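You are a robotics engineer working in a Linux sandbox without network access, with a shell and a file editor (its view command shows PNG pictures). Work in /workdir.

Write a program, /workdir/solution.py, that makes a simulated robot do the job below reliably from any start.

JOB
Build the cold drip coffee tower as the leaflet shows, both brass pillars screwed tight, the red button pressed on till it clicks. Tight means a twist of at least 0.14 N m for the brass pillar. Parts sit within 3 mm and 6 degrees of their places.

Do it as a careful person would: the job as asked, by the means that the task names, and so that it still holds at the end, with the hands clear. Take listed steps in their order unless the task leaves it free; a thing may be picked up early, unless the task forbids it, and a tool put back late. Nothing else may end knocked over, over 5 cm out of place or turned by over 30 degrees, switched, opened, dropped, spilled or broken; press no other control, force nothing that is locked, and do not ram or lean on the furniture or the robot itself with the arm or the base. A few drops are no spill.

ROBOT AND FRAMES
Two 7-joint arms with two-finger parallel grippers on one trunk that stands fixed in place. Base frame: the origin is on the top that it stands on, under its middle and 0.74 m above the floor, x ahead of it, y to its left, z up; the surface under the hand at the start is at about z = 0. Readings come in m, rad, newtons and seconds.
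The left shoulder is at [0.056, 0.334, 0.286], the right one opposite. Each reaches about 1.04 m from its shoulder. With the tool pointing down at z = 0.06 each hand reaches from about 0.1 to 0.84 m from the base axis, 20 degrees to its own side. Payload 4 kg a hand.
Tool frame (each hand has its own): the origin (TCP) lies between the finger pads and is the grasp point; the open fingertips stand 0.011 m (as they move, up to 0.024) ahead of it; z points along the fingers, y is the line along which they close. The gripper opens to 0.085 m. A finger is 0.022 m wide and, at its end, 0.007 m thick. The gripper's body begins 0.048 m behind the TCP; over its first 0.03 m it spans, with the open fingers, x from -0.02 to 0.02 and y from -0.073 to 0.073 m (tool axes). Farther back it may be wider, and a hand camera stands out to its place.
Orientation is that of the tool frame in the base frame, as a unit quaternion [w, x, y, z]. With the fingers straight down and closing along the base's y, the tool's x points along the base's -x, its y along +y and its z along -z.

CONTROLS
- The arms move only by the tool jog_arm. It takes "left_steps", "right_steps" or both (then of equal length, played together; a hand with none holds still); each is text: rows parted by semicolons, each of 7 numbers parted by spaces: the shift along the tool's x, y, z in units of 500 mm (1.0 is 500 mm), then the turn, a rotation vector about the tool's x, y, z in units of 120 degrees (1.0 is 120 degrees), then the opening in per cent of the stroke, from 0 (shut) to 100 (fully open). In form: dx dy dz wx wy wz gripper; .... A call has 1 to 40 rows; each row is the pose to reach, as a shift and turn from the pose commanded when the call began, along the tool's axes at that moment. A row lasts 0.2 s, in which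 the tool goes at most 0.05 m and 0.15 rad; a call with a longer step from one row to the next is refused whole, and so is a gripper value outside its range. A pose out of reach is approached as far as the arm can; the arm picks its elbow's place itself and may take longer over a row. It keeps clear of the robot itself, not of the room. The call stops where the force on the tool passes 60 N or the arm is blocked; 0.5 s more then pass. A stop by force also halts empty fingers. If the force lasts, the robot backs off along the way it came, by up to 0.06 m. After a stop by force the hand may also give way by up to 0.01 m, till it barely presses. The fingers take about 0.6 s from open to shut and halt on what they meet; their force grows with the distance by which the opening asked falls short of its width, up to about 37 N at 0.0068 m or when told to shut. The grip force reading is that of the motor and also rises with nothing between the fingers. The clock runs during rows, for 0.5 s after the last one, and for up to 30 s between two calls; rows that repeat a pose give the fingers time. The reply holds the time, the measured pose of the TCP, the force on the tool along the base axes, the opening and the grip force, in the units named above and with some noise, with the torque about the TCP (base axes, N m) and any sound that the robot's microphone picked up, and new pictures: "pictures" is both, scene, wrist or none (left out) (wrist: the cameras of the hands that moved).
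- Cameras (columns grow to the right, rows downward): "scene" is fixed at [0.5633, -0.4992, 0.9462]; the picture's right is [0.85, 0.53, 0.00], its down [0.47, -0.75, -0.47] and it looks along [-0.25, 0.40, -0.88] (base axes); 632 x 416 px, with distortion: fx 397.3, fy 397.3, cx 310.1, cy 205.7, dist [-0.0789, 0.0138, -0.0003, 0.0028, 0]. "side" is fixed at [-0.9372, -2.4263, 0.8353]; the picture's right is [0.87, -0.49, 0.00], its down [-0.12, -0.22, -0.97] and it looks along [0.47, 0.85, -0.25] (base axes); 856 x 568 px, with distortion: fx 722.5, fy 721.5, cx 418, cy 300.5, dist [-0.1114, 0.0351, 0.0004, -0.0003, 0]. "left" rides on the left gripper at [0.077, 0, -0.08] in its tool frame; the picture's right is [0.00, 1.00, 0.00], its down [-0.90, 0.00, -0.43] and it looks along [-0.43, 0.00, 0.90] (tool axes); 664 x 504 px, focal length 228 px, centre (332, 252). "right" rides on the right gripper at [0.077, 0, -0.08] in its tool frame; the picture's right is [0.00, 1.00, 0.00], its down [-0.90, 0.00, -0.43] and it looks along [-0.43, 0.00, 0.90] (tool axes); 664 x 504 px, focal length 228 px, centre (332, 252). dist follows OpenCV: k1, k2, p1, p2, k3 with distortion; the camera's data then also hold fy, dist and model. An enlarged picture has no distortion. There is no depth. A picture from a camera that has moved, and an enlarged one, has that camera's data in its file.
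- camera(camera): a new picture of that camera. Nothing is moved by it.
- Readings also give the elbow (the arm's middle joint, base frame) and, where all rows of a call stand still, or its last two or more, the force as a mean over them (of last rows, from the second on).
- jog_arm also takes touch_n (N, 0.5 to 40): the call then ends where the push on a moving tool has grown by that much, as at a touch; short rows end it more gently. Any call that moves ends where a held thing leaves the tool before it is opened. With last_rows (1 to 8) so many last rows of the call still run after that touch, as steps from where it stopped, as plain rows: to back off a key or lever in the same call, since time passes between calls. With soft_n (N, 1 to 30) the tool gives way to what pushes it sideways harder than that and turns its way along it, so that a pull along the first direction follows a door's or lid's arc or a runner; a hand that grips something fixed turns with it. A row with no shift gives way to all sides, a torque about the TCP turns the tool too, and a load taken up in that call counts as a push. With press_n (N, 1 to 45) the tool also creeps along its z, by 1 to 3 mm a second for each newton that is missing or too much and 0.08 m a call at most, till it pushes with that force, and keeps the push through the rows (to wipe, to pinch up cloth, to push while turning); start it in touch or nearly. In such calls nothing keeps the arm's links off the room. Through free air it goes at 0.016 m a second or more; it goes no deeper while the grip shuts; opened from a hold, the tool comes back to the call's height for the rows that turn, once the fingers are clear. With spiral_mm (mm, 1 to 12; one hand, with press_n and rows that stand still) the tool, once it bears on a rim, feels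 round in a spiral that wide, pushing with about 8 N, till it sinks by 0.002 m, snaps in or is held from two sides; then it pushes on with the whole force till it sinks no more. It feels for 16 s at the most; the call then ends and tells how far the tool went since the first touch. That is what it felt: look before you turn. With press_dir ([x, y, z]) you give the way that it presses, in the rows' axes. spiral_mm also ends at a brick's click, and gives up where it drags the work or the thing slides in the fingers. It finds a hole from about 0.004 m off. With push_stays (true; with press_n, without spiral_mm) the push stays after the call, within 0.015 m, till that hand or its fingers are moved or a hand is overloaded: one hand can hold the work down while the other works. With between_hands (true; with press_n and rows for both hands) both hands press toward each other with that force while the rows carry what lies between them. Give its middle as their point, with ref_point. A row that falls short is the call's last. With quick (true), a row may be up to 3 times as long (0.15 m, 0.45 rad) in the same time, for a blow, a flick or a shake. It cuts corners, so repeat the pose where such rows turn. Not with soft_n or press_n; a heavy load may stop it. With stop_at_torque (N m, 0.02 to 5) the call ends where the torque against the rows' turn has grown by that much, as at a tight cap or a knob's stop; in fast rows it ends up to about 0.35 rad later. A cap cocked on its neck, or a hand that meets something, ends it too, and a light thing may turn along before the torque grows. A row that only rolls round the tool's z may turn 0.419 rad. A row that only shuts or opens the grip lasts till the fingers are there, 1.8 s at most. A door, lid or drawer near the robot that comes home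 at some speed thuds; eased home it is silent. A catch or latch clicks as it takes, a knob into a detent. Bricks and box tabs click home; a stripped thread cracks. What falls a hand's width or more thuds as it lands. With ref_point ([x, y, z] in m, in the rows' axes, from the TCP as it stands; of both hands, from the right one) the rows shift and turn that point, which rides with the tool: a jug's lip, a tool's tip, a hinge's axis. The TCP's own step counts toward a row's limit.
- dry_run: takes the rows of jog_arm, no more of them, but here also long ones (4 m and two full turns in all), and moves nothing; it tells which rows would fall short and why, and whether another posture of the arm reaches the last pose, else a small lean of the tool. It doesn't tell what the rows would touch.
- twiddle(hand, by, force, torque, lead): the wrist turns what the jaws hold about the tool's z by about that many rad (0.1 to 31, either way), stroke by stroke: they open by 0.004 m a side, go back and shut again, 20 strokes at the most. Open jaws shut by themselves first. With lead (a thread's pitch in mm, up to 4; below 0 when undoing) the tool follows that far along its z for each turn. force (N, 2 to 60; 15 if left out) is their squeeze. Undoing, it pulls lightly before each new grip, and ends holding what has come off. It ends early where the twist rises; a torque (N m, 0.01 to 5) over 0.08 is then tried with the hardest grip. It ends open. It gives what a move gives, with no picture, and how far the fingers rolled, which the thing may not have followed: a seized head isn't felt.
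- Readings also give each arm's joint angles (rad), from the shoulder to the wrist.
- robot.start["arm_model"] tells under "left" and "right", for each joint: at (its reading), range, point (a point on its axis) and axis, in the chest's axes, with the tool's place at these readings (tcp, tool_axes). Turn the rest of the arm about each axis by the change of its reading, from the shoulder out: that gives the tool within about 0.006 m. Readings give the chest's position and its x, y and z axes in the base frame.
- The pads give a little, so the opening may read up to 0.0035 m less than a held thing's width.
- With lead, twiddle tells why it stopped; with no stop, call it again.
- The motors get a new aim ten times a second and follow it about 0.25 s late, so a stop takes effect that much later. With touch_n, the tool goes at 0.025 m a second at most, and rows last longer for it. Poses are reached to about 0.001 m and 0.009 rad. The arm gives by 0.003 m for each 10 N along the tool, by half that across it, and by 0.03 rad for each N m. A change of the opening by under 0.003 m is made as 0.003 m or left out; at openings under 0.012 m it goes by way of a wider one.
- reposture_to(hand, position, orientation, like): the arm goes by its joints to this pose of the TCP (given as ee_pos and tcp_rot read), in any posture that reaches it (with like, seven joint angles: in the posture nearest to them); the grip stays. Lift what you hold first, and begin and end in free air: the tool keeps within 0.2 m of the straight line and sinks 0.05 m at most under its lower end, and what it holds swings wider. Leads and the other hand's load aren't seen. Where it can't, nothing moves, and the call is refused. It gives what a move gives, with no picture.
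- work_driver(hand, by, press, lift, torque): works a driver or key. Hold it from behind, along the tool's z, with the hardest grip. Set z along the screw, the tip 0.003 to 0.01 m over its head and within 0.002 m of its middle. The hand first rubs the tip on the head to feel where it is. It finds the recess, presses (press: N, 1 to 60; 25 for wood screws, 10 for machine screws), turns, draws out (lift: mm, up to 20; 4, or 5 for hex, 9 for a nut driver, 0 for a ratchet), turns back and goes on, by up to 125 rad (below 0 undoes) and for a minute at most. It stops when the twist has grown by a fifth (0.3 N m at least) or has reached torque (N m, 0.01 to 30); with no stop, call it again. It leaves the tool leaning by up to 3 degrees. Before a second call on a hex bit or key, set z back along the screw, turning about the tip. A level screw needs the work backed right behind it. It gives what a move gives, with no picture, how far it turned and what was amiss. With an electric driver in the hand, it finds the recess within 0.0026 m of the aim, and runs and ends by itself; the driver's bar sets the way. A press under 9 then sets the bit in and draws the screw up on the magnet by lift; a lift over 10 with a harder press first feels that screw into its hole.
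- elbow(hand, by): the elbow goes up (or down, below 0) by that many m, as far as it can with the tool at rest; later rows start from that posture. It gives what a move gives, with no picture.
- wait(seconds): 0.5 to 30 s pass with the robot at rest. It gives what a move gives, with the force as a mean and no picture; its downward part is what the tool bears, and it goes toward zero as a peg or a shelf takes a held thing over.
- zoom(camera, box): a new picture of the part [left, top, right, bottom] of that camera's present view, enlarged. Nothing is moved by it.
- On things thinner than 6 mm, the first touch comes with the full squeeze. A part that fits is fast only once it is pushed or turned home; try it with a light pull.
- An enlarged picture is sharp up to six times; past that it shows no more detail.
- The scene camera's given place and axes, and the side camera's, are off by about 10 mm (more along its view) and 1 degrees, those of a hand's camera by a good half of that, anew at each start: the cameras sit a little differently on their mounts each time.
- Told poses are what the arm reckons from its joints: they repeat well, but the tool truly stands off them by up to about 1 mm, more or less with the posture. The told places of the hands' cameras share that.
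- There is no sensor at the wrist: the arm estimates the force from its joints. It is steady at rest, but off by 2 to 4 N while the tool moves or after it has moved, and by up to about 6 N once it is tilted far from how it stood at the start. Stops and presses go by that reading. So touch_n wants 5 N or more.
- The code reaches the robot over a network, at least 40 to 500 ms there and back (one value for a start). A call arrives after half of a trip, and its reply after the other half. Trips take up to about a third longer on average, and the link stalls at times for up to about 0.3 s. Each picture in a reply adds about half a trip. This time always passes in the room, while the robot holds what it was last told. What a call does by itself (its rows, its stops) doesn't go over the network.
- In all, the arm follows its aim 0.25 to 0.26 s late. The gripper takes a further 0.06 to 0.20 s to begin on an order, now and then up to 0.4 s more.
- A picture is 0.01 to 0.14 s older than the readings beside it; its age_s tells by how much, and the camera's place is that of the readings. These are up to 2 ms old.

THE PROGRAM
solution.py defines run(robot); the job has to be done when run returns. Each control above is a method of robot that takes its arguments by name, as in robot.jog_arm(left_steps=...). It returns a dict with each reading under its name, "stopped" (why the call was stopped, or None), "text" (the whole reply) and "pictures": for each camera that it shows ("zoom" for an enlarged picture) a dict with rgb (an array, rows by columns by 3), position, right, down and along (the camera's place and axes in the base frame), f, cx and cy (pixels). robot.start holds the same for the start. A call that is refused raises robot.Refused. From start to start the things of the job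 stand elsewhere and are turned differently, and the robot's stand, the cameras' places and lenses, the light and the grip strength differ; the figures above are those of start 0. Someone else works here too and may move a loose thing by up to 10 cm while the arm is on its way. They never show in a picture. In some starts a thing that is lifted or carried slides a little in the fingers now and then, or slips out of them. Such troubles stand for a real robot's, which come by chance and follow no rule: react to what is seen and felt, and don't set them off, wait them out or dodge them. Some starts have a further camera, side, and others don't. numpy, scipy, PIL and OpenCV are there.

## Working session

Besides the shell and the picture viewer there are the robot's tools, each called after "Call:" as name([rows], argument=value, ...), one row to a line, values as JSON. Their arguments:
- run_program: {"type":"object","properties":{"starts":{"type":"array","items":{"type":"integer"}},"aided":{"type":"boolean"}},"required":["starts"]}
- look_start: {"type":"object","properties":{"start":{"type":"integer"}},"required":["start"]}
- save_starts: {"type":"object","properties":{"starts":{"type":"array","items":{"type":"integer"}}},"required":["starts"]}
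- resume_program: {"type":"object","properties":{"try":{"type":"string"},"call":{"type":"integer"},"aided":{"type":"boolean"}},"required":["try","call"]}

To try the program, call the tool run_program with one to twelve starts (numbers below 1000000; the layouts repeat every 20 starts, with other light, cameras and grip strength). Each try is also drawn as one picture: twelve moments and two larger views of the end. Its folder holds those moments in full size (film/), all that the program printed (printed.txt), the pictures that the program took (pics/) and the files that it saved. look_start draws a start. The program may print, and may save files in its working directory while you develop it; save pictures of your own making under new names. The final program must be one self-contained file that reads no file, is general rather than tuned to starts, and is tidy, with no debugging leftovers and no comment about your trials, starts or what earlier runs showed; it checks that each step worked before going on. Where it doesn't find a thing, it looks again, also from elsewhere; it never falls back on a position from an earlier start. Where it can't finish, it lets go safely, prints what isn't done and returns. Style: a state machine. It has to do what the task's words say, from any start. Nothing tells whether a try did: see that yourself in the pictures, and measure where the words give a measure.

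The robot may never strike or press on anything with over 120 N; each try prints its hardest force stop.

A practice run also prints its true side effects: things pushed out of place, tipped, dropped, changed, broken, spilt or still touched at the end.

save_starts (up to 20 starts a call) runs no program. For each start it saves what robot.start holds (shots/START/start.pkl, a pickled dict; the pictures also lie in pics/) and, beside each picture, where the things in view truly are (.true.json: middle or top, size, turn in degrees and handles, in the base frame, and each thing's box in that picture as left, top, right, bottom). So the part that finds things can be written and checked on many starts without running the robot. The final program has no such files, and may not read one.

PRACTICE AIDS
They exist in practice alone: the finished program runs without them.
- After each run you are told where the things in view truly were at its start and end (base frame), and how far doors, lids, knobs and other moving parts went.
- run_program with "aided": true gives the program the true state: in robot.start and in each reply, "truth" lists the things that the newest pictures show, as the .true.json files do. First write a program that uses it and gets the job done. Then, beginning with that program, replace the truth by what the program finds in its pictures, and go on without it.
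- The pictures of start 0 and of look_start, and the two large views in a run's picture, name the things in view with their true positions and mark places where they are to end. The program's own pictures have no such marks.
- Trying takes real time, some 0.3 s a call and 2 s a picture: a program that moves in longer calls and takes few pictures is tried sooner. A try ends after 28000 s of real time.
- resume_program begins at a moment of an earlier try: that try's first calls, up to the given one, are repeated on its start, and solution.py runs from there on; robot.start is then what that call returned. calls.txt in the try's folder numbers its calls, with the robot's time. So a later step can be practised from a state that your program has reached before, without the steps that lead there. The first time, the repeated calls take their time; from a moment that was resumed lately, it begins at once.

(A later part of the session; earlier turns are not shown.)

```bash
cd /workdir; ls -la . src dev runs | head -120
```

```text
.:
total 48
drwxr-xr-x  8 agent agent  4096 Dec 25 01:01 .
drwxr-xr-x 22 root  root   4096 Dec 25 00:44 ..
drwxr-xr-x  2 agent agent  4096 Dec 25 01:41 dev
drwxr-xr-x  2 agent agent  4096 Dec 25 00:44 pics
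drwxr-xr-x 21 agent agent  4096 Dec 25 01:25 runs
drwxr-xr-x 42 agent agent  4096 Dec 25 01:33 shots
-rw-r--r--  1 agent agent 11655 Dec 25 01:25 solution.py
drwxr-xr-x  2 agent agent  4096 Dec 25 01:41 src
drwxr-xr-x  3 agent agent  4096 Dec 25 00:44 start0

dev:
total 18992
drwxr-xr-x 2 agent agent    4096 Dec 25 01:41 .
drwxr-xr-x 8 agent agent    4096 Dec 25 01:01 ..
-rw-r--r-- 1 agent agent    2418 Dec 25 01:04 ba.py
-rw-r--r-- 1 agent agent    3437 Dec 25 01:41 common.py
-rw-r--r-- 1 agent agent    2435 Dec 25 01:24 dims.py
-rw-r--r-- 1 agent agent     802 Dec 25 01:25 ex_base.py
-rw-r--r-- 1 agent agent     451 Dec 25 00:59 grid.py
-rw-r--r-- 1 agent agent    3629 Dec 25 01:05 grip.pkl
-rw-r--r-- 1 agent agent    3897 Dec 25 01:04 grip_ba.py
-rw-r--r-- 1 agent agent    2556 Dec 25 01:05 grip_ba2.py
-rw-r--r-- 1 agent agent   22998 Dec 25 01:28 he.pkl
-rw-r--r-- 1 agent agent    1864 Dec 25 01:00 kin0.py
-rw-r--r-- 1 agent agent  138337 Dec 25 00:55 lay.png
-rw-r--r-- 1 agent agent    1138 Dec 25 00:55 lay.py
-rw-r--r-- 1 agent agent    1507 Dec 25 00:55 lay2.py
-rw-r--r-- 1 agent agent 1299322 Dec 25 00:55 leaf_a.png
-rw-r--r-- 1 agent agent 1306155 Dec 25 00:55 leaf_b.png
-rw-r--r-- 1 agent agent 1184340 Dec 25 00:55 leaf_c.png
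-rw-r--r-- 1 agent agent 3795028 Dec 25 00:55 leaflet.png
-rw-r--r-- 1 agent agent    1937 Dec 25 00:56 lib0.py
-rw-r--r-- 1 agent agent    2959 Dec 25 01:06 lib1.py
-rw-r--r-- 1 agent agent   14133 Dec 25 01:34 mounts.pkl
-rw-r--r-- 1 agent agent 4002360 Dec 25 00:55 scenes0.png
-rw-r--r-- 1 agent agent 4002850 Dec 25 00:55 scenes1.png
-rw-r--r-- 1 agent agent    1203 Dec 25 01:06 show_head.py
-rw-r--r-- 1 agent agent    2409 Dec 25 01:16 side.py
-rw-r--r-- 1 agent agent     867 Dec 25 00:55 stitch.py
-rw-r--r-- 1 agent agent  545081 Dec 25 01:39 t.png
-rw-r--r-- 1 agent agent 1389185 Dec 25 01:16 t2.png
-rw-r--r-- 1 agent agent 1607064 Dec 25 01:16 t3.png
-rw-r--r-- 1 agent agent    1560 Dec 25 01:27 t_base.py
-rw-r--r-- 1 agent agent    1769 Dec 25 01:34 t_col.py
-rw-r--r-- 1 agent agent    1129 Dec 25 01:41 t_det.py
-rw-r--r-- 1 agent agent    1469 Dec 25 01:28 t_he.py
-rw-r--r-- 1 agent agent    1028 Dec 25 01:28 t_he2.py
-rw-r--r-- 1 agent agent     646 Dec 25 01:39 t_hold.py
-rw-r--r-- 1 agent agent    2080 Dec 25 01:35 t_leaf.py
-rw-r--r-- 1 agent agent    2180 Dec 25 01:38 t_parts.py
-rw-r--r-- 1 agent agent    2230 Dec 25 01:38 t_parts2.py

runs:
total 84
drwxr-xr-x 21 agent agent 4096 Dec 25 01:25 .
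drwxr-xr-x  8 agent agent 4096 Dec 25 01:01 ..
drwxr-xr-x  4 agent agent 4096 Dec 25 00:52 002_start0
drwxr-xr-x  4 agent agent 4096 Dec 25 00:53 003_start0
drwxr-xr-x  4 agent agent 4096 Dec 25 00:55 004_start0
drwxr-xr-x  4 agent agent 4096 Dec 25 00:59 005_start0
drwxr-xr-x  4 agent agent 4096 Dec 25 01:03 006_start0
drwxr-xr-x  4 agent agent 4096 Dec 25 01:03 006_start1
drwxr-xr-x  4 agent agent 4096 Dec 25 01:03 006_start2
drwxr-xr-x  4 agent agent 4096 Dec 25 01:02 006_start3
drwxr-xr-x  4 agent agent 4096 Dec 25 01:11 007_start0
drwxr-xr-x  4 agent agent 4096 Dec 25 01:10 007_start16
drwxr-xr-x  4 agent agent 4096 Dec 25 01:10 007_start3
drwxr-xr-x  4 agent agent 4096 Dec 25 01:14 008_start0
drwxr-xr-x  4 agent agent 4096 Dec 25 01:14 008_start2
drwxr-xr-x  4 agent agent 4096 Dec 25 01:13 008_start3
drwxr-xr-x  4 agent agent 4096 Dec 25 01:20 009_start0
drwxr-xr-x  4 agent agent 4096 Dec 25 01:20 009_start2
drwxr-xr-x  4 agent agent 4096 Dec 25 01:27 010_start23
drwxr-xr-x  4 agent agent 4096 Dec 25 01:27 010_start25
drwxr-xr-x  4 agent agent 4096 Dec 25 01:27 010_start27

src:
total 64
drwxr-xr-x 2 agent agent 4096 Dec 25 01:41 .
drwxr-xr-x 8 agent agent 4096 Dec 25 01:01 ..
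-rw-r--r-- 1 agent agent 2846 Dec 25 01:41 a_geometry.py
-rw-r--r-- 1 agent agent 4142 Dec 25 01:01 b_chain.py
-rw-r--r-- 1 agent agent 9858 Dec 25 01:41 c_shapes.py
-rw-r--r-- 1 agent agent 3315 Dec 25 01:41 c_sparts.py
-rw-r--r-- 1 agent agent 9785 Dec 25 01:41 d_vision.py
-rw-r--r-- 1 agent agent 3467 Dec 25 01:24 e_fit.py
-rw-r--r-- 1 agent agent 8804 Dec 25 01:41 f_search.py
```

```bash
cd /workdir; cat src/a_geometry.py src/b_chain.py src/c_shapes.py src/c_sparts.py
```

```text
import numpy as np
import cv2
from scipy.spatial import ConvexHull
from scipy.spatial.transform import Rotation

MM = 1e-3
EX, EY, UP = np.eye(3)
POINTING_DOWN = np.diag([-1.0, 1.0, -1.0])


# ------------------------------------------------------------------ geometry

def unit(v):
    v = np.asarray(v, float)
    return v / np.maximum(np.linalg.norm(v, axis=-1, keepdims=True), 1e-12)


def norm(v):
    return np.linalg.norm(v, axis=-1)


def turn(vector):
    """The rotation matrix (or matrices) of a rotation vector."""
    return Rotation.from_rotvec(vector).as_matrix()


def turn_vector(matrix):
    return Rotation.from_matrix(matrix).as_rotvec()


def wrap(angle, period=2 * np.pi):
    return (angle + period / 2) % period - period / 2


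def angle_between(a, b):
    return float(np.arccos(np.clip(unit(a) @ unit(b), -1, 1)))


def shortest_turn(a, b):
    """The least rotation that takes direction a to direction b."""
    across = np.cross(a, b)
    if norm(across) < 1e-9:
        across = np.cross(a, EX if abs(unit(a)[0]) < 0.9 else EY)
    return turn(unit(across) * angle_between(a, b))


def heading(angle):
    return np.array([np.cos(angle), np.sin(angle), 0.0])


def ground_grid(low, high, step):
    """Points at z = 0 between two corners, as rows by columns by 3."""
    x, y = (np.arange(a, b + step / 2, step) for a, b in zip(low, high))
    return np.stack(np.meshgrid(x, y, [0.0], indexing="ij"), axis=-1)[:, :, 0]


class Pose:
    """A rigid frame: origin p and axes R (as columns)."""

    def __init__(self, p=(0, 0, 0), R=None):
        self.p = np.array(p, float)
        self.R = np.eye(3) if R is None else np.array(R, float)

    def __mul__(self, other):
        return Pose(self.p + self.R @ other.p, self.R @ other.R)

    def inverse(self):
        return Pose(-self.R.T @ self.p, self.R.T)

    def apply(self, points):
        return np.asarray(points, float) @ self.R.T + self.p

    def local(self, points):
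        return (np.asarray(points, float) - self.p) @ self.R

    def moved(self, shift):
        return Pose(self.p + shift, self.R)

    def lifted(self, height):
        return self.moved(UP * height)

    def turned(self, vector, about=None):
        about = self.p if about is None else about
        rotation = turn(vector)
        return Pose(about + rotation @ (self.p - about), rotation @ self.R)

    @property
    def axis(self):
        return self.R[:, 2]

    @property
    def yaw(self):
        return float(np.arctan2(self.R[1, 0], self.R[0, 0]))

    @property
    def tilt(self):
        return angle_between(self.axis, UP)


def upright(p, yaw=0.0):
    return Pose(p, turn(UP * yaw))


def tool_axes(yaw, lean=0.0):
    """Fingers down, the camera looking toward yaw; lean tips the fingers that way too."""
    return turn(UP * yaw) @ turn(-EY * lean) @ POINTING_DOWN


# ---------------------------------------------------------------- kinematics

class Chain:
    """Forward and inverse kinematics of one arm, from the model that the robot gives."""

    def __init__(self, model, chest):
        self.points = chest.apply(model["point"])
        self.axes = unit(np.array(model["axis"]) @ chest.R.T)
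        self.tool = chest * Pose(model["tcp"], Rotation.from_matrix(np.array(model["tool_axes"]).T).as_matrix())
        self.limits = np.array(model["range"])
        points, axes, p, R = self.forward(-np.array([model["at"]]))
        self.points, self.axes, self.tool = points[0], axes[0], Pose(p[0], R[0])
        self.signs = np.sign(self.axes.sum(axis=1))
        self.shoulder = np.append(self.points[0, :2], self.points[1, 2])
        self.upper, self.fore = np.diff(self.points[[1, 3, 5], 2])
        self.hand = self.tool.p[2] - self.points[5, 2]

    def forward(self, q):
        """For postures q (n by 7): the joints' points and axes, the tool's place and axes."""
        n = len(q)
        turns = turn((q[:, :, None] * self.axes).reshape(-1, 3)).reshape(n, 7, 3, 3)
        R, t = np.tile(np.eye(3), (n, 1, 1)), np.zeros((n, 3))
        points, axes = np.empty((n, 7, 3)), np.empty((n, 7, 3))
        for j in range(7):
            points[:, j] = R @ self.points[j] + t
            axes[:, j] = R @ self.axes[j]
            R = R @ turns[:, j]
            t = points[:, j] - R @ self.points[j]
        return points, axes, R @ self.tool.p + t, R @ self.tool.R

    def step(self, q, p, R):
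        """One least-motion step of postures q toward a pose, as the arm itself makes it."""
        points, axes, at, now = self.forward(q)
        error = np.hstack([p - at, turn_vector(R @ now.transpose(0, 2, 1))])
        J = np.concatenate([np.cross(axes, at[:, None] - points), axes], axis=2)
        gain = np.linalg.solve(J.transpose(0, 2, 1) @ J + 1e-5 * np.eye(6), error[:, :, None])
        return q + (J @ gain)[:, :, 0], norm(error)

    def follow(self, q, poses):
        """The postures that the arm takes along the poses, or None where it loses them."""
        q, postures = np.array([q], float), []
        for pose in poses:
            for _ in range(3):
                q, error = self.step(q, pose.p, pose.R)
            if error[0] > 0.003:
                return None
            postures.append(q[0])
        return np.array(postures)

    def postures(self, pose):
        """Postures that reach the pose, for a range of elbow places."""
        reach = pose.p - self.hand * pose.axis - self.shoulder
        span = norm(reach)
        if not abs(self.upper - self.fore) + 0.05 < span < self.upper + self.fore - 0.015:
            return np.zeros((0, 7))
        along = reach / span
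        side = unit(np.cross(UP + 1e-3 * EX, along))
        swivel = np.radians(np.arange(-100, 101, 12.5))[:, None]
        out = np.cos(swivel) * np.cross(along, side) + np.sin(swivel) * side
        ahead = (self.upper ** 2 - self.fore ** 2 + span ** 2) / (2 * span)
        elbow = ahead * along + np.sqrt(self.upper ** 2 - ahead ** 2) * out
        upper, fore = unit(elbow), unit(reach - elbow)
        hinge = unit(np.cross(upper, fore))
        first = self._euler(np.stack([np.cross(hinge, upper), hinge, upper], axis=2))
        last = self._euler(np.stack([np.cross(hinge, fore), hinge, fore], axis=1) @ pose.R @ self.tool.R.T)
        bend = np.arccos(np.sum(upper * fore, axis=1))[:, None]
        q = np.hstack([first, bend, last])
        flipped = q * [1, -1, 1, 1, 1, 1, 1] + [np.pi, 0, np.pi, 0, 0, 0, 0]
        q = wrap(np.vstack([q, flipped]) * self.signs)
        for _ in range(3):
            q, error = self.step(q, pose.p, pose.R)
        return q[(error < 0.003) & (self.margin(q) > 0.05)]

    def margin(self, q):
        return np.minimum(q - self.limits[:, 0], self.limits[:, 1] - q).min(axis=-1)

    @staticmethod
    def _euler(R):
        """The angles of a z, y, z joint triple."""
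        return np.stack([np.arctan2(R[:, 1, 2], R[:, 0, 2]), np.arccos(np.clip(R[:, 2, 2], -1, 1)),
                         np.arctan2(R[:, 2, 1], -R[:, 2, 0])], axis=1)


# -------------------------------------------------------------------- shapes

FULL_OPENING = 0.0853


def finger_reach(opening):
    """How far the finger tips stand ahead of the TCP."""
    return 0.0105 + np.sqrt(0.0575 ** 2 - (0.037 - (FULL_OPENING - opening) / 2) ** 2) - 0.044


def gripper_blocks(opening):
    """Convex blocks (as corners in the tool frame) that cover the gripper as its camera sees it."""
    y, z = opening / 2 / MM, finger_reach(opening) / MM
    slabs = [(11.6, [(y - 0.3, z), (y + 7.2, z), (y + 7.2, z - 38), (y - 0.3, z - 38)]),
             (8.5, [(y + 6, z - 5), (y + 14.5, z - 7), (y + 14.5, z - 40), (y + 6, z - 40)]),
             (14.5, [(y + 0.5, z - 36), (y + 15, z - 33), (y + 34, z - 48), (y + 0.5, z - 48)]),
             (20.5, [(y + 0.5, z - 47), (y + 36, z - 47), (y + 36, z - 62), (40, -90), (5, -90)])]
    blocks = [[(x, side * b, c) for x in (-half, half) for b, c in corners]
              for half, corners in slabs for side in (1, -1)]
    blocks.append([(x, b, c) for x, c in ((-12, -47), (12, -47), (38, -72), (-38, -72)) for b in (-32, 32)])
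    return [np.array(block) * MM for block in blocks]


def swept(flat, angles):
    """Points or directions given as (radial, axial), swung round the z axis by the angles."""
    flat, angles = np.broadcast_arrays(np.asarray(flat, float), np.asarray(angles, float)[..., None])
    angles = angles[..., 0]
    return np.stack([flat[..., 0] * np.cos(angles), flat[..., 0] * np.sin(angles), flat[..., 1]], axis=-1)


def spread(length, spacing, least=1):
    """Evenly spaced shares (0 to 1) of a length."""
    count = max(least, int(round(length / spacing)))
    return (np.arange(count) + 0.5) / count


def some(rows, count):
    """At most so many of the rows, taken evenly."""
    return rows[np.linspace(0, len(rows) - 1, min(count, len(rows))).astype(int)]


class Lathe:
    """A turned surface: its outline is a run of radius, height (mm) with the material on its left."""

    def __init__(self, *outline, at=0):
        self.outline = np.reshape(outline, (-1, 2)) * MM
        self.at = EX * at * MM
        self.starts, self.runs = self.outline[:-1], np.diff(self.outline, axis=0)
        self.normals = unit(self.runs[:, ::-1] * [1, -1])

    def creases(self):
        """Along the sharp edges: point, tangent and the normals of the two faces that meet there."""
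        for corner, before, after in zip(self.starts[1:], self.normals, self.normals[1:]):
            if before @ after < 0.95:
                angles = 2 * np.pi * spread(corner[0] + 0.012, 0.001)
                yield np.stack([swept(corner, angles) + self.at, swept((1, 0), angles + np.pi / 2),
                                swept(before, angles), swept(after, angles)], axis=1)

    def limbs(self, eye):
        """The same along the lines where the round faces turn away from the eye."""
        x, y, z = eye - self.at
        for start, run, normal in zip(self.starts, self.runs, self.normals):
            if normal[0] < 0.3 or norm(run) < 0.003:
                continue
            cosine = (start[0] - normal[1] * (z - start[1]) / normal[0]) / max(np.hypot(x, y), 1e-6)
            if abs(cosine) < 0.97:
                angles = np.arctan2(y, x) + np.arccos(cosine) * np.array([[1], [-1]])
                points = swept(start + spread(norm(run), 0.003)[:, None] * run, angles) + self.at
                rows = np.broadcast_arrays(points, swept(unit(run), angles), *[swept(normal, angles)] * 2)
                yield np.stack(rows, axis=2).reshape(-1, 4, 3)

    def faces(self):
        """Points all over the surface, with their normals."""
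        for start, run, normal in zip(self.starts, self.runs, self.normals):
            for share in spread(norm(run), 0.005, least=int(norm(run) > 0.002)):
                place = start + share * run
                angles = 2 * np.pi * spread(2 * np.pi * place[0], 0.005, least=6)
                yield np.stack([swept(place, angles) + self.at, swept(normal, angles)], axis=1)

    def blocks(self, points, eye):
        """Whether the surface lies between each of the points and the eye."""
        p, d = (points - self.at).T[:, :, None], (eye - points).T[:, :, None]
        (r, z), (dr, dz) = self.starts.T, self.runs.T
        u, v = r * dz + (p[2] - z) * dr, d[2] * dr
        a = (d[0] ** 2 + d[1] ** 2) * dz ** 2 - v ** 2 + 1e-30
        b = (p[0] * d[0] + p[1] * d[1]) * dz ** 2 - u * v
        gap = (u * d[0] - v * p[0]) ** 2 + (u * d[1] - v * p[1]) ** 2 - (dz * (p[0] * d[1] - p[1] * d[0])) ** 2
        hit = np.zeros(gap.shape, bool)
        for sign in (1, -1):
            t = (sign * dz * np.sqrt(np.abs(gap)) - b) / a
            x, y, height = p + np.clip(t, 0, 1) * d
            along = ((np.hypot(x, y) - r) * dr + (height - z) * dz) / (dr ** 2 + dz ** 2)
            hit |= (gap >= 0) & (t > 0) & (t < 1) & (along >= 0) & (along <= 1)
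        return hit.any(axis=1)


class Slab:
    """A board, given in mm, with round holes (place along it, radius)."""

    def __init__(self, length, width, thickness, holes=()):
        self.half = np.array([length, width, thickness]) * MM / 2
        self.middle = UP * self.half[2]
        self.holes = np.reshape(holes, (-1, 2)) * MM
        self.spacing = self.half.max() / 13

    def creases(self):
        for along, a, b in ((EX, EY, UP), (EY, UP, EX), (UP, EX, EY)):
            shares = 2 * spread(2 * along @ self.half, self.spacing) - 1
            for first, second in ((a, b), (b, -a), (-a, -b), (-b, a)):
                points = self.middle + (first + second + shares[:, None] * along) * self.half
                yield np.stack(np.broadcast_arrays(points, along, first, second), axis=1)
        top = 2 * self.half[2] / MM
        for at, r in self.holes / MM:
            yield from Lathe(r + 1, top, r, top, r, 0, r + 1, 0, at=at).creases()

    def limbs(self, eye):
        return ()

    def faces(self):
        for normal, a, b in ((EX, EY, UP), (EY, UP, EX), (UP, EX, EY)):
            s, t = (2 * spread(2 * axis @ self.half, 1.2 * self.spacing) - 1 for axis in (a, b))
            grid = (s[:, None, None] * a + t[:, None] * b).reshape(-1, 3)
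            for side in (normal, -normal):
                points = self.middle + (grid + side) * self.half
                yield np.stack(np.broadcast_arrays(points[~self._in_hole(points).any(axis=1)], side), axis=1)

    def blocks(self, points, eye):
        d = eye - points + 1e-12
        ends = (self.middle + self.half * [[[1]], [[-1]]] - points) / d
        enter, leave = np.maximum(ends.min(axis=0).max(axis=1), 0), np.minimum(ends.max(axis=0).min(axis=1), 1)
        through = self._in_hole(points + enter[:, None] * d) & self._in_hole(points + leave[:, None] * d)
        return (enter < leave) & ~through.any(axis=1)

    def _in_hole(self, points):
        return np.hypot(points[:, :1] - self.holes[:, 0], points[:, 1:2]) < self.holes[:, 1]


class Shape:
    """The form of a thing in its own frame: z up from the middle of its underside."""

    def __init__(self, *bodies, clear=False):
        self.bodies, self.clear = bodies, clear
        self.creases = np.concatenate([rows for body in bodies for rows in body.creases()])
        self.faces = np.concatenate([rows for body in bodies for rows in body.faces()])
        self.clouds = [np.concatenate([rows[:, 0] for rows in (*body.creases(), *body.faces())]) for body in bodies]
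        self.points = np.concatenate(self.clouds)
        self.height = self.points[:, 2].max()
        self.radius = norm(self.points[:, :2]).max()
        self.middle = UP * self.height / 2
        self.size = norm(self.points - self.middle).max()
        self.round = isinstance(bodies[0], Lathe)

    def blocks(self, points, eye):
        return np.any([body.blocks(points, eye) for body in self.bodies], axis=0)

    def holds(self, point):
        """Whether the point lies within the shape's rough bounds."""
        beside = norm(point[:2]) > self.radius if self.round else np.any(np.abs(point[:2]) > self.bodies[0].half[:2])
        return not beside and -0.01 < point[2] < self.height + 0.01

    def edges(self, eye):
        """The edges that the eye sees: points, tangents, outward directions and how surely each shows."""
        rows = np.concatenate([self.creases] + [rows for body in self.bodies for rows in body.limbs(eye)])
        points, tangents, first, second = rows.transpose(1, 0, 2)
        outward = unit(first + second)
        facing = np.sum(rows[:, 2:] * unit(eye - points)[:, None], axis=2)
        bend = np.sum(first * second, axis=1)
        weights = np.where(facing.min(axis=1) < 1e-3, 1.0, np.where(bend < 0.3, 0.5, 0.25))
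        hidden = self.blocks(points + 0.15 * MM * outward, eye)
        weights = np.where(hidden, 0.25 * (self.clear & (bend < 0.3)), weights)
        return [a[weights > 0] for a in (points, tangents, outward, weights)]

    def skin(self, eye):
        """Points on the faces that the eye sees."""
        points, normals = self.faces.transpose(1, 0, 2)
        points = some((points + 0.15 * MM * normals)[np.sum(normals * unit(eye - points), axis=1) > 0.3], 60)
        return points[~self.blocks(points, eye)]

    def fallen_tilts(self):
        """The tilts from upright in which the shape can lie on a flat top."""
        if not self.round:
            return []
        outline = self.bodies[0].outline
        corners = np.vstack([outline, outline * [-1, 1]]) - [0, self.faces[:, 0, 2].mean()]
        corners = corners[ConvexHull(corners).vertices]
        tilts = []
        for a, b in zip(corners, np.roll(corners, -1, axis=0)):
            along = unit(b - a)
            if along[1] > -1e-6 and along[0] < 0.999 and norm(b - a) > 0.007 and a @ along < 0.002 > -b @ along:
                tilts.append(abs(np.arctan2(along[1], along[0])))
        return tilts


SPAN = 58
SHAPES = {
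    "leaflet": Shape(Slab(297, 420, 1)),
    "mat": Shape(Slab(230, 290, 8)),
    "socket": Shape(Lathe(0, 0, 11.5, 0, 11.5, 24, 3, 24, 3, 1, 0, 1)),
    "ring": Shape(Lathe(0, 0, 14.1, 0, 14.1, 12, 5.4, 12, 5.4, 1, 0, 1)),
    "base": Shape(Slab(156.8, 88, 18), Lathe(35, 18, 34, 18, 34, 20.3, 30.4, 20.3, 30.4, 18, 29, 18),
                  *[Lathe(10, 18, 8.9, 18, 8.9, 99.5, 8.3, 100, 4, 100, 4, 119.2, 3, 121, 0, 121, at=x)
                    for x in (-SPAN, SPAN)]),
    "coaster": Shape(Lathe(0, 0, 28, 0, 29, 1, 29, 9, 25.5, 9, 25.5, 6.2, 0, 6.2)),
    "carafe": Shape(Lathe(0, 0, 24.5, 0, 24.5, 5, 28, 8.7, 28, 36.8, 21.5, 50, 21.5, 56, 18.8, 56, 18.8, 50,
                          25.5, 37, 25.5, 9, 22.7, 4, 0, 4), clear=True),
    "collar": Shape(Lathe(12, 0, 17.8, 0, 17.8, 6, 23, 6, 23, 14, 6.9, 14, 6.9, 0, 12, 0)),
    "deck": Shape(Slab(152, 60, 8, [(0, 21.2), (-SPAN, 4.5), (SPAN, 4.5)])),
    "pillar": Shape(Lathe(0, 18, 4.35, 18, 4.35, 0, 9, 0, 9, 66.2, 8.4, 66.8, 4, 66.8, 4, 86, 3.1, 87, 0, 87)),
    "chamber": Shape(Lathe(0, 0, 18.6, 0, 20.5, 2, 20.5, 14, 26, 14, 26, 18, 21, 18, 21, 52, 18.5, 52, 18.5, 4,
                           0, 4), clear=True),
    "filter": Shape(Lathe(0, 0, 17, 0, 17, 3.2, 2.4, 3.2, 2.4, 32.5, 6, 32.5, 5.5, 44, 0, 44)),
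    "spreader": Shape(Lathe(0, 5, 13.5, 5, 13.5, 0, 17.8, 0, 17.8, 6, 23, 6, 23, 14, 0, 14)),
    "finial": Shape(Lathe(0, 14, 4.35, 14, 4.35, 0, 9, 0, 9, 13.6, 8, 19, 3, 23, 0, 23)),
    "seat": Shape(Lathe(0, 0, 5, 0, 5, 12, 20.6, 12, 20.6, 22.2, 27, 22.2, 27, 26.2, 10, 26.2, 9.3, 40, 4.2, 40,
                        3.2, 38.5, 3.2, 20, 0, 20)),
    "rod": Shape(Lathe(0, 0, 2.6, 0, 2.6, 85, 0, 85)),
    "tank": Shape(Lathe(20, 0, 27, 0, 29, 2, 29, 46, 26.8, 46, 26.8, 4, 10.8, 4, 10.8, 0, 20, 0), clear=True),
    "lid": Shape(Lathe(12, 6.5, 23, 6.5, 23, 0, 25.9, 0, 25.9, 7, 29, 7, 29, 10.5, 10, 10.5, 9.2, 20.5, 4.4, 20.5,
                       3.4, 19.5, 3.4, 6.5, 12, 6.5)),
    "button": Shape(Lathe(0, 10, 2.8, 10, 2.8, 0, 8, 0, 8, 8.7, 6.6, 10.3, 7.8, 12, 7.8, 14.2, 6.1, 16, 0, 16)),
}

# Each kind's colour (lightness, red against green, green against blue) and how far each may stray.
GREY, BLACK, WALNUT = (0.065, 0.02), (4.3, 0.065, 0.018), (4.62, 0.225, 0.11)
WOOD = (4.86, 0.215, 0.157), (0.4, 0.04, 0.035)
COLOURS = {
    "leaflet": ((5.4, 0.08, 0.04), (0.25, 0.04, 0.04)),
    "mat": ((5.0, *GREY), (0.3, 0.04, 0.03)),
    "socket": ((4.85, *GREY), (0.35, 0.04, 0.03)),
    "ring": ((4.95, *GREY), (0.35, 0.04, 0.03)),
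    "base": ((4.5, *GREY), (0.28, 0.04, 0.035)),
    "coaster": ((5.04, 0.27, 0.217), (0.35, 0.04, 0.03)),
    "carafe": ((4.97, 0.07, 0.06), (0.35, 0.07, 0.05)),
    "collar": ((4.82, 0.68, 0.175), (0.4, 0.14, 0.07)),
    "deck": (WALNUT, (0.35, 0.06, 0.03)),
    "pillar": ((4.6, 0.23, 0.37), (0.55, 0.08, 0.11)),
    "chamber": ((4.58, 0.37, 0.25), (0.35, 0.1, 0.08)),
    "filter": ((5.15, *GREY), (0.5, 0.05, 0.04)),
    "spreader": ((5.52, 0.078, 0.035), (0.22, 0.05, 0.04)),
    "finial": (BLACK, (0.3, 0.05, 0.04)),
    "seat": (BLACK, (0.35, 0.05, 0.04)),
    "rod": ((4.75, 0.075, 0.035), (0.5, 0.06, 0.05)),
    "tank": ((4.65, -0.1, -0.045), (0.4, 0.1, 0.06)),
    "lid": (WALNUT, (0.4, 0.07, 0.035)),
    "button": ((4.55, 0.64, 0.04), (0.45, 0.2, 0.07)),
}
```

```bash
cd /workdir; cat src/d_vision.py src/e_fit.py
```

```text
# -------------------------------------------------------------------- vision

FAR = 9.0
HAND_CAMERA = Pose((0.077, 0, -0.08), Rotation.from_matrix(
    np.array([[0, 1, 0], [-0.9026, 0, -0.4305], [-0.4305, 0, 0.9026]]).T).as_matrix())

# Edges of one half of the open gripper, in mm along the tool's axes: start, end, dark side, samples.
GRIPPER_EDGES = (
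    ((-10.63, 42.65, 1.7), (-10.63, 42.65, -24.4), (0, 1, 0), 14),
    ((-10.63, 42.85, -26.38), (-10.63, 44.45, -26.38), (0, 0, 1), 2),
    ((11.43, 43.97, 4.7), (11.43, 43.97, -24.8), (0, -1, 0), 12),
    ((11.43, 49.13, -5.3), (11.43, 49.13, -24.8), (0, 1, 0), 10),
    ((10.29, 43.65, 8.7), (10.29, 44.65, 8.7), (0, 0, -1), 3),
    ((10.65, 8.86, -48.54), (10.65, 14.33, -48.54), (0, 0, -1), 6),
    ((10.65, 6.68, -48.86), (10.65, 1.18, -50.34), (0, 0, -1), 5),
    ((10.65, 15.33, -48.94), (10.65, 15.33, -50.54), (0, -1, 0), 3),
)


def sample(image, uv, interpolation=cv2.INTER_LINEAR):
    """The image's values at the pixel places uv (rows by columns by 2)."""
    return cv2.remap(image, (uv - 0.5).astype(np.float32), None, interpolation, borderMode=cv2.BORDER_REPLICATE)


class View:
    """A picture of a hand's camera, with the camera's true place and the hand that is in its way."""

    def __init__(self, picture, mount=None, opening=FULL_OPENING, gain=1.0, robot_blocks=()):
        axes = np.array([picture["right"], picture["down"], picture["along"]], float).T
        self.told = Pose(picture["position"], Rotation.from_matrix(axes).as_matrix())
        self.tool = self.told * HAND_CAMERA.inverse()
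        self.camera = self.told * (mount or Pose())
        self.f = float(picture["f"])
        self.centre = np.array([picture["cx"], picture["cy"]], float)
        self.rgb = np.asarray(picture["rgb"]).astype(np.float32) * np.float32(gain)
        self.size = np.array(self.rgb.shape[1::-1])
        self.free = self.depth_before([*map(self.tool.apply, gripper_blocks(opening)), *robot_blocks])
        red, green, blue = cv2.split(np.log(self.rgb + 25))
        tones = cv2.merge([(red + green + blue) / 3, 0.9 * (red - green), 0.6 * (green - blue)])
        self.tones = cv2.GaussianBlur(tones, (0, 0), 0.8)
        slope = norm(self.tones[::4, 2::4] - self.tones[::4, :-2:4]) / 2
        self.grain = float(np.percentile(slope, 40)) + 0.001
        self._tensors = {}

    def project(self, points):
        local = self.camera.local(points)
        return self.centre + self.f * local[..., :2] / np.maximum(local[..., 2:], 1e-3)

    def ray(self, uv):
        flat = (np.asarray(uv, float) - self.centre) / self.f
        return np.concatenate([flat, np.ones(flat.shape[:-1] + (1,))], axis=-1) @ self.camera.R.T

    def pixel_size(self, point):
        return max(self.camera.local(point)[2], 0.03) / self.f

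    def shows(self, uv, border=3):
        return np.all((uv > border) & (uv < self.size - border), axis=-1)

    def hides(self, points):
        """Which of the points lie behind the robot."""
        uv = np.clip(self.project(points), 0, self.size - 1).astype(int)
        return self.camera.local(points)[..., 2] > self.free[uv[..., 1], uv[..., 0]]

    def depth_before(self, blocks):
        """For each pixel, how far the camera sees before one of the convex blocks is in the way."""
        depth = np.full(self.rgb.shape[:2], FAR, np.float32)
        nearest = [float(self.camera.local(corners)[:, 2].min()) for corners in blocks]
        for i in np.argsort(nearest)[::-1]:
            corners = blocks[i][self.camera.local(blocks[i])[:, 2] > 0.01]
            if len(corners) > 2:
                hull = cv2.convexHull(np.clip(self.project(corners), -20000, 20000).astype(np.int32))
                cv2.fillConvexPoly(depth, hull, nearest[i])
        return depth

    def edge_tensor(self, blur):
        """Per pixel the strength (0 to 1) and doubled direction of the edge there."""
        blur = round(max(blur, 0.5) * 2) / 2
        if blur not in self._tensors:
            self._tensors[blur] = edge_tensor(cv2.GaussianBlur(self.tones, (0, 0), blur),
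                                              (2.5 * self.grain / blur + 0.012) / np.hypot(blur, 1))
        return self._tensors[blur]


def edge_tensor(tones, floor):
    gx = cv2.Sobel(tones, cv2.CV_32F, 1, 0, scale=1 / 8)
    gy = cv2.Sobel(tones, cv2.CV_32F, 0, 1, scale=1 / 8)
    total = np.ones((1, 3), np.float32)
    xx, yy, xy = (cv2.transform(a * b, total) for a, b in ((gx, gx), (gy, gy), (gx, gy)))
    power = xx + yy + 1e-12
    strength = np.sqrt(power)
    gain = strength / (strength + np.float32(floor)) / power
    return cv2.merge([(xx - yy) * gain, 2 * xy * gain])


def likeness(tones, colour):
    """How near (0 to 1) the tones come to a colour."""
    tone, stray = np.float32(colour)
    return np.exp(-0.5 * np.sum(((tones - tone) / stray) ** 2, axis=-1))


def edge_response(tensor, uv, normals):
    """How plainly (-1 to 1) edges with these normals show at the places uv."""
    x, y = normals.T
    return np.sum(sample(tensor, uv) * np.stack([x * x - y * y, 2 * x * y], axis=1), axis=-1)


def image_normals(view, points, tangents):
    uv = view.project(points)
    along = unit(view.project(points + 1e-4 * tangents) - uv)
    return uv, np.stack([-along[:, 1], along[:, 0]], axis=1)


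def find_edges(view, uv, normals, reach, brightening=False):
    """For each place, how far along its normal the likeliest edge lies (pixels), and how plain it is."""
    step = 0.5 if reach < 8 else 1.0
    offsets = np.arange(-np.ceil(reach) - 3, np.ceil(reach) + 3.01, step)
    across = normals[:, None, ::-1] * [-1, 1]
    line = uv[:, None] + offsets[:, None] * normals[:, None]
    profile = sum(sample(view.tones, line + k * across, cv2.INTER_CUBIC) for k in (-1.5, 0, 1.5)) / 3
    span = int(round(1 / step))
    slope = (profile[:, 2 * span:] - profile[:, :-2 * span]) / 2
    slope = np.maximum(slope[:, :, 0], 0) if brightening else norm(slope)
    offsets = offsets[span:-span][1:-1]
    before, here, after = slope[:, :-2], slope[:, 1:-1], slope[:, 2:]
    plain = here ** 2 / (here ** 2 + (2.5 * view.grain) ** 2)
    merit = ((here >= before) & (here > after)) * plain * here ** 0.35 * np.exp(-(offsets / reach) ** 2)
    best = np.argmax(merit, axis=1)[:, None]
    a, b, c, plain, merit = (np.take_along_axis(v, best, 1)[:, 0] for v in (before, here, after, plain, merit))
    found = offsets[best[:, 0]] + step * np.clip(0.5 * (a - c) / np.minimum(a - 2 * b + c, -1e-9), -1, 1)
    return found, plain * (merit > 0) * (np.abs(found) < 1.5 * reach)


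def edge_jacobian(view, points, normals, pivot):
    """How the points move along their image normals with a shift, and a turn about the pivot."""
    local = view.camera.local(points)
    inward = -np.sum(normals * local[:, :2], axis=1) / local[:, 2]
    pull = (np.column_stack([normals, inward]) * view.f / local[:, 2:]) @ view.camera.R.T
    return np.hstack([pull, np.cross(points - pivot, pull)])


def calibrate(views):
    """The camera's offset from its told place, from pictures that show the hand's own open fingers."""
    rows = [(np.array(a) + t * np.subtract(b, a), np.subtract(b, a), dark)
            for a, b, dark, count in GRIPPER_EDGES for t in np.linspace(0, 1, count)]
    half = np.array(rows, float) * MM
    points, tangents, dark = np.concatenate([half, half * [1, -1, 1]]).transpose(1, 0, 2)

    def outline(view, mount):
        view.camera = view.told * mount
        placed = view.tool.apply(points)
        uv, normals = image_normals(view, placed, unit(tangents) @ view.tool.R.T)
        darker = view.project(view.tool.apply(points + 0.1 * dark)) - uv
        return placed, uv, -normals * np.sign(np.sum(darker * normals, axis=1))[:, None]

    steps = np.arange(-18, 18.1, 1.2) * MM
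    shifts = np.stack(np.meshgrid(steps, steps, steps), axis=-1).reshape(-1, 3)
    score = 0
    for view in views:
        placed, _, normals = outline(view, Pose())
        light = cv2.GaussianBlur(view.tones[:, :, 0].copy(), (0, 0), 0.011 * view.f)
        slope = cv2.merge([cv2.Sobel(light, cv2.CV_32F, 1, 0), cv2.Sobel(light, cv2.CV_32F, 0, 1)])
        uv = view.project(placed - (shifts @ view.told.R.T)[:, None])
        score += view.f * np.sum(np.sum(sample(slope, uv) * normals, axis=2) * view.shows(uv, 0), axis=1)
    mount = Pose(shifts[np.argmax(score)])
    for reach in (5, 4, 3, 2, 1.5, 1.2, 1, 1, 1):
        stiffness = np.diag([0, 0, 0] + [(reach / np.radians(1.5)) ** 2] * 3)
        A, b, fitting = stiffness + np.eye(6), stiffness @ np.append(np.zeros(3), -turn_vector(mount.R)), []
        for view in views:
            placed, uv, normals = outline(view, mount)
            pixels = reach * view.f / 228
            found, plain = find_edges(view, uv, normals, pixels, brightening=True)
            weight = plain * view.shows(uv) / (1 + (found / (0.3 * pixels)) ** 2) / 0.3 ** 2
            J = -edge_jacobian(view, placed, normals, view.camera.p) @ np.kron(np.eye(2), view.told.R)
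            A, b = A + J.T @ (J * weight[:, None]), b + J.T @ (weight * found)
            fitting.append(np.mean((np.abs(found) < 0.004 * view.f) & (plain > 0.3)))
        change = np.linalg.solve(A, b)
        mount = Pose(mount.p + change[:3], turn(change[3:]) @ mount.R)
    return mount, float(np.mean(fitting))


def white_balance(view):
    """The gains of red, green and blue that give the table's wood its known colour."""
    table = ground_grid((0.05, -0.5), (0.62, 0.5), 0.01).reshape(-1, 3)
    table = table[view.shows(view.project(table)) & ~view.hides(table)]
    rgb = sample(view.rgb, view.project(table)[None])[0] + 1
    warmth = np.log(rgb[:, 0] / rgb[:, 2])
    return np.array([140, 105, 75]) / np.median(rgb[warmth > np.mean(np.percentile(warmth, [15, 90]))], axis=0)


# ------------------------------------------------------------- fitting shapes

class Thing:
    """A shape at a pose."""

    def __init__(self, kind, pose):
        self.kind, self.shape, self.pose = kind, SHAPES[kind], pose

    @property
    def middle(self):
        return self.pose.apply(self.shape.middle)

    def at(self, pose):
        return Thing(self.kind, pose)

    def covers(self, points, eye):
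        """Which of the points this thing hides from the eye."""
        rays, middle = eye - points, self.middle - points
        along = np.clip(np.sum(middle * rays, axis=1) / np.sum(rays * rays, axis=1), 0, 1)
        near = norm(middle - along[:, None] * rays) < self.shape.size
        if near.any():
            near[near] = self.shape.blocks(self.pose.local(points[near]), self.pose.local(eye))
        return near


def in_sight(view, points, others):
    """For each point: 1 in plain sight, less behind glass, 0 where it is hidden or out of the picture."""
    sight = 1.0 * (view.shows(view.project(points)) & ~view.hides(points))
    for other in others:
        sight[other.covers(points, view.camera.p)] *= 0.2 * other.shape.clear
    return sight


def seen_edges(view, thing, others=()):
    """The thing's edges that the view should show, in the thing's frame: points, tangents, weights."""
    points, tangents, outward, weights = thing.shape.edges(thing.pose.local(view.camera.p))
    weights = weights * in_sight(view, thing.pose.apply(points + 0.3 * MM * outward), others)
    return points[weights > 0], tangents[weights > 0], weights[weights > 0]


def fit(thing, views, leeway, others=(), reach=0.003):
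    """The pose near the thing's own in which its edges lie on those of the pictures.

    The leeway's columns are the moves (shift, then turn about the origin) that the pose is likely off by.
    """
    pose, moved = thing.pose, np.zeros(leeway.shape[1])
    pixels = [view.pixel_size(thing.middle) for view in views]
    finest = max(1.3 * min(pixels), 0.3 * MM)
    for width in np.append(np.geomspace(max(reach, finest), finest, 5), finest):
        A, b = np.eye(len(moved)), -moved
        for view, pixel in zip(views, pixels):
            points, tangents, weights = seen_edges(view, thing.at(pose), others)
            if len(points) < 4:
                continue
            points, span = pose.apply(points), max(width / pixel, 1.3)
            uv, normals = image_normals(view, points, tangents @ pose.R.T)
            found, plain = find_edges(view, uv, normals, span)
            J = edge_jacobian(view, points, normals, pose.p) @ leeway
            noise = np.hypot(0.5 * span, 0.3 * MM / pixel)
            step = np.zeros(len(moved))
            for _ in range(3):
                trust = weights * plain / (1 + ((found - J @ step) / (0.4 * span)) ** 2) / noise ** 2
                here = J.T @ (J * trust[:, None]), J.T @ (trust * found)
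                step = np.linalg.solve(np.eye(len(moved)) + here[0], here[1] - moved)
            A, b = A + here[0], b + here[1]
        moved = moved + np.linalg.solve(A, b)
        change = leeway @ moved
        pose = thing.pose.turned(change[3:]).moved(change[:3])
    return pose


def leeway_of(shift, tilt, spin=0.0, axes=np.eye(3)):
    """The leeway of a pose: shifts (m) along the axes, turns (rad) about the first two and the third."""
    return np.kron(np.eye(2), axes) * np.concatenate([np.broadcast_to(shift, 3), np.broadcast_to(tilt, 2), [spin]])
```

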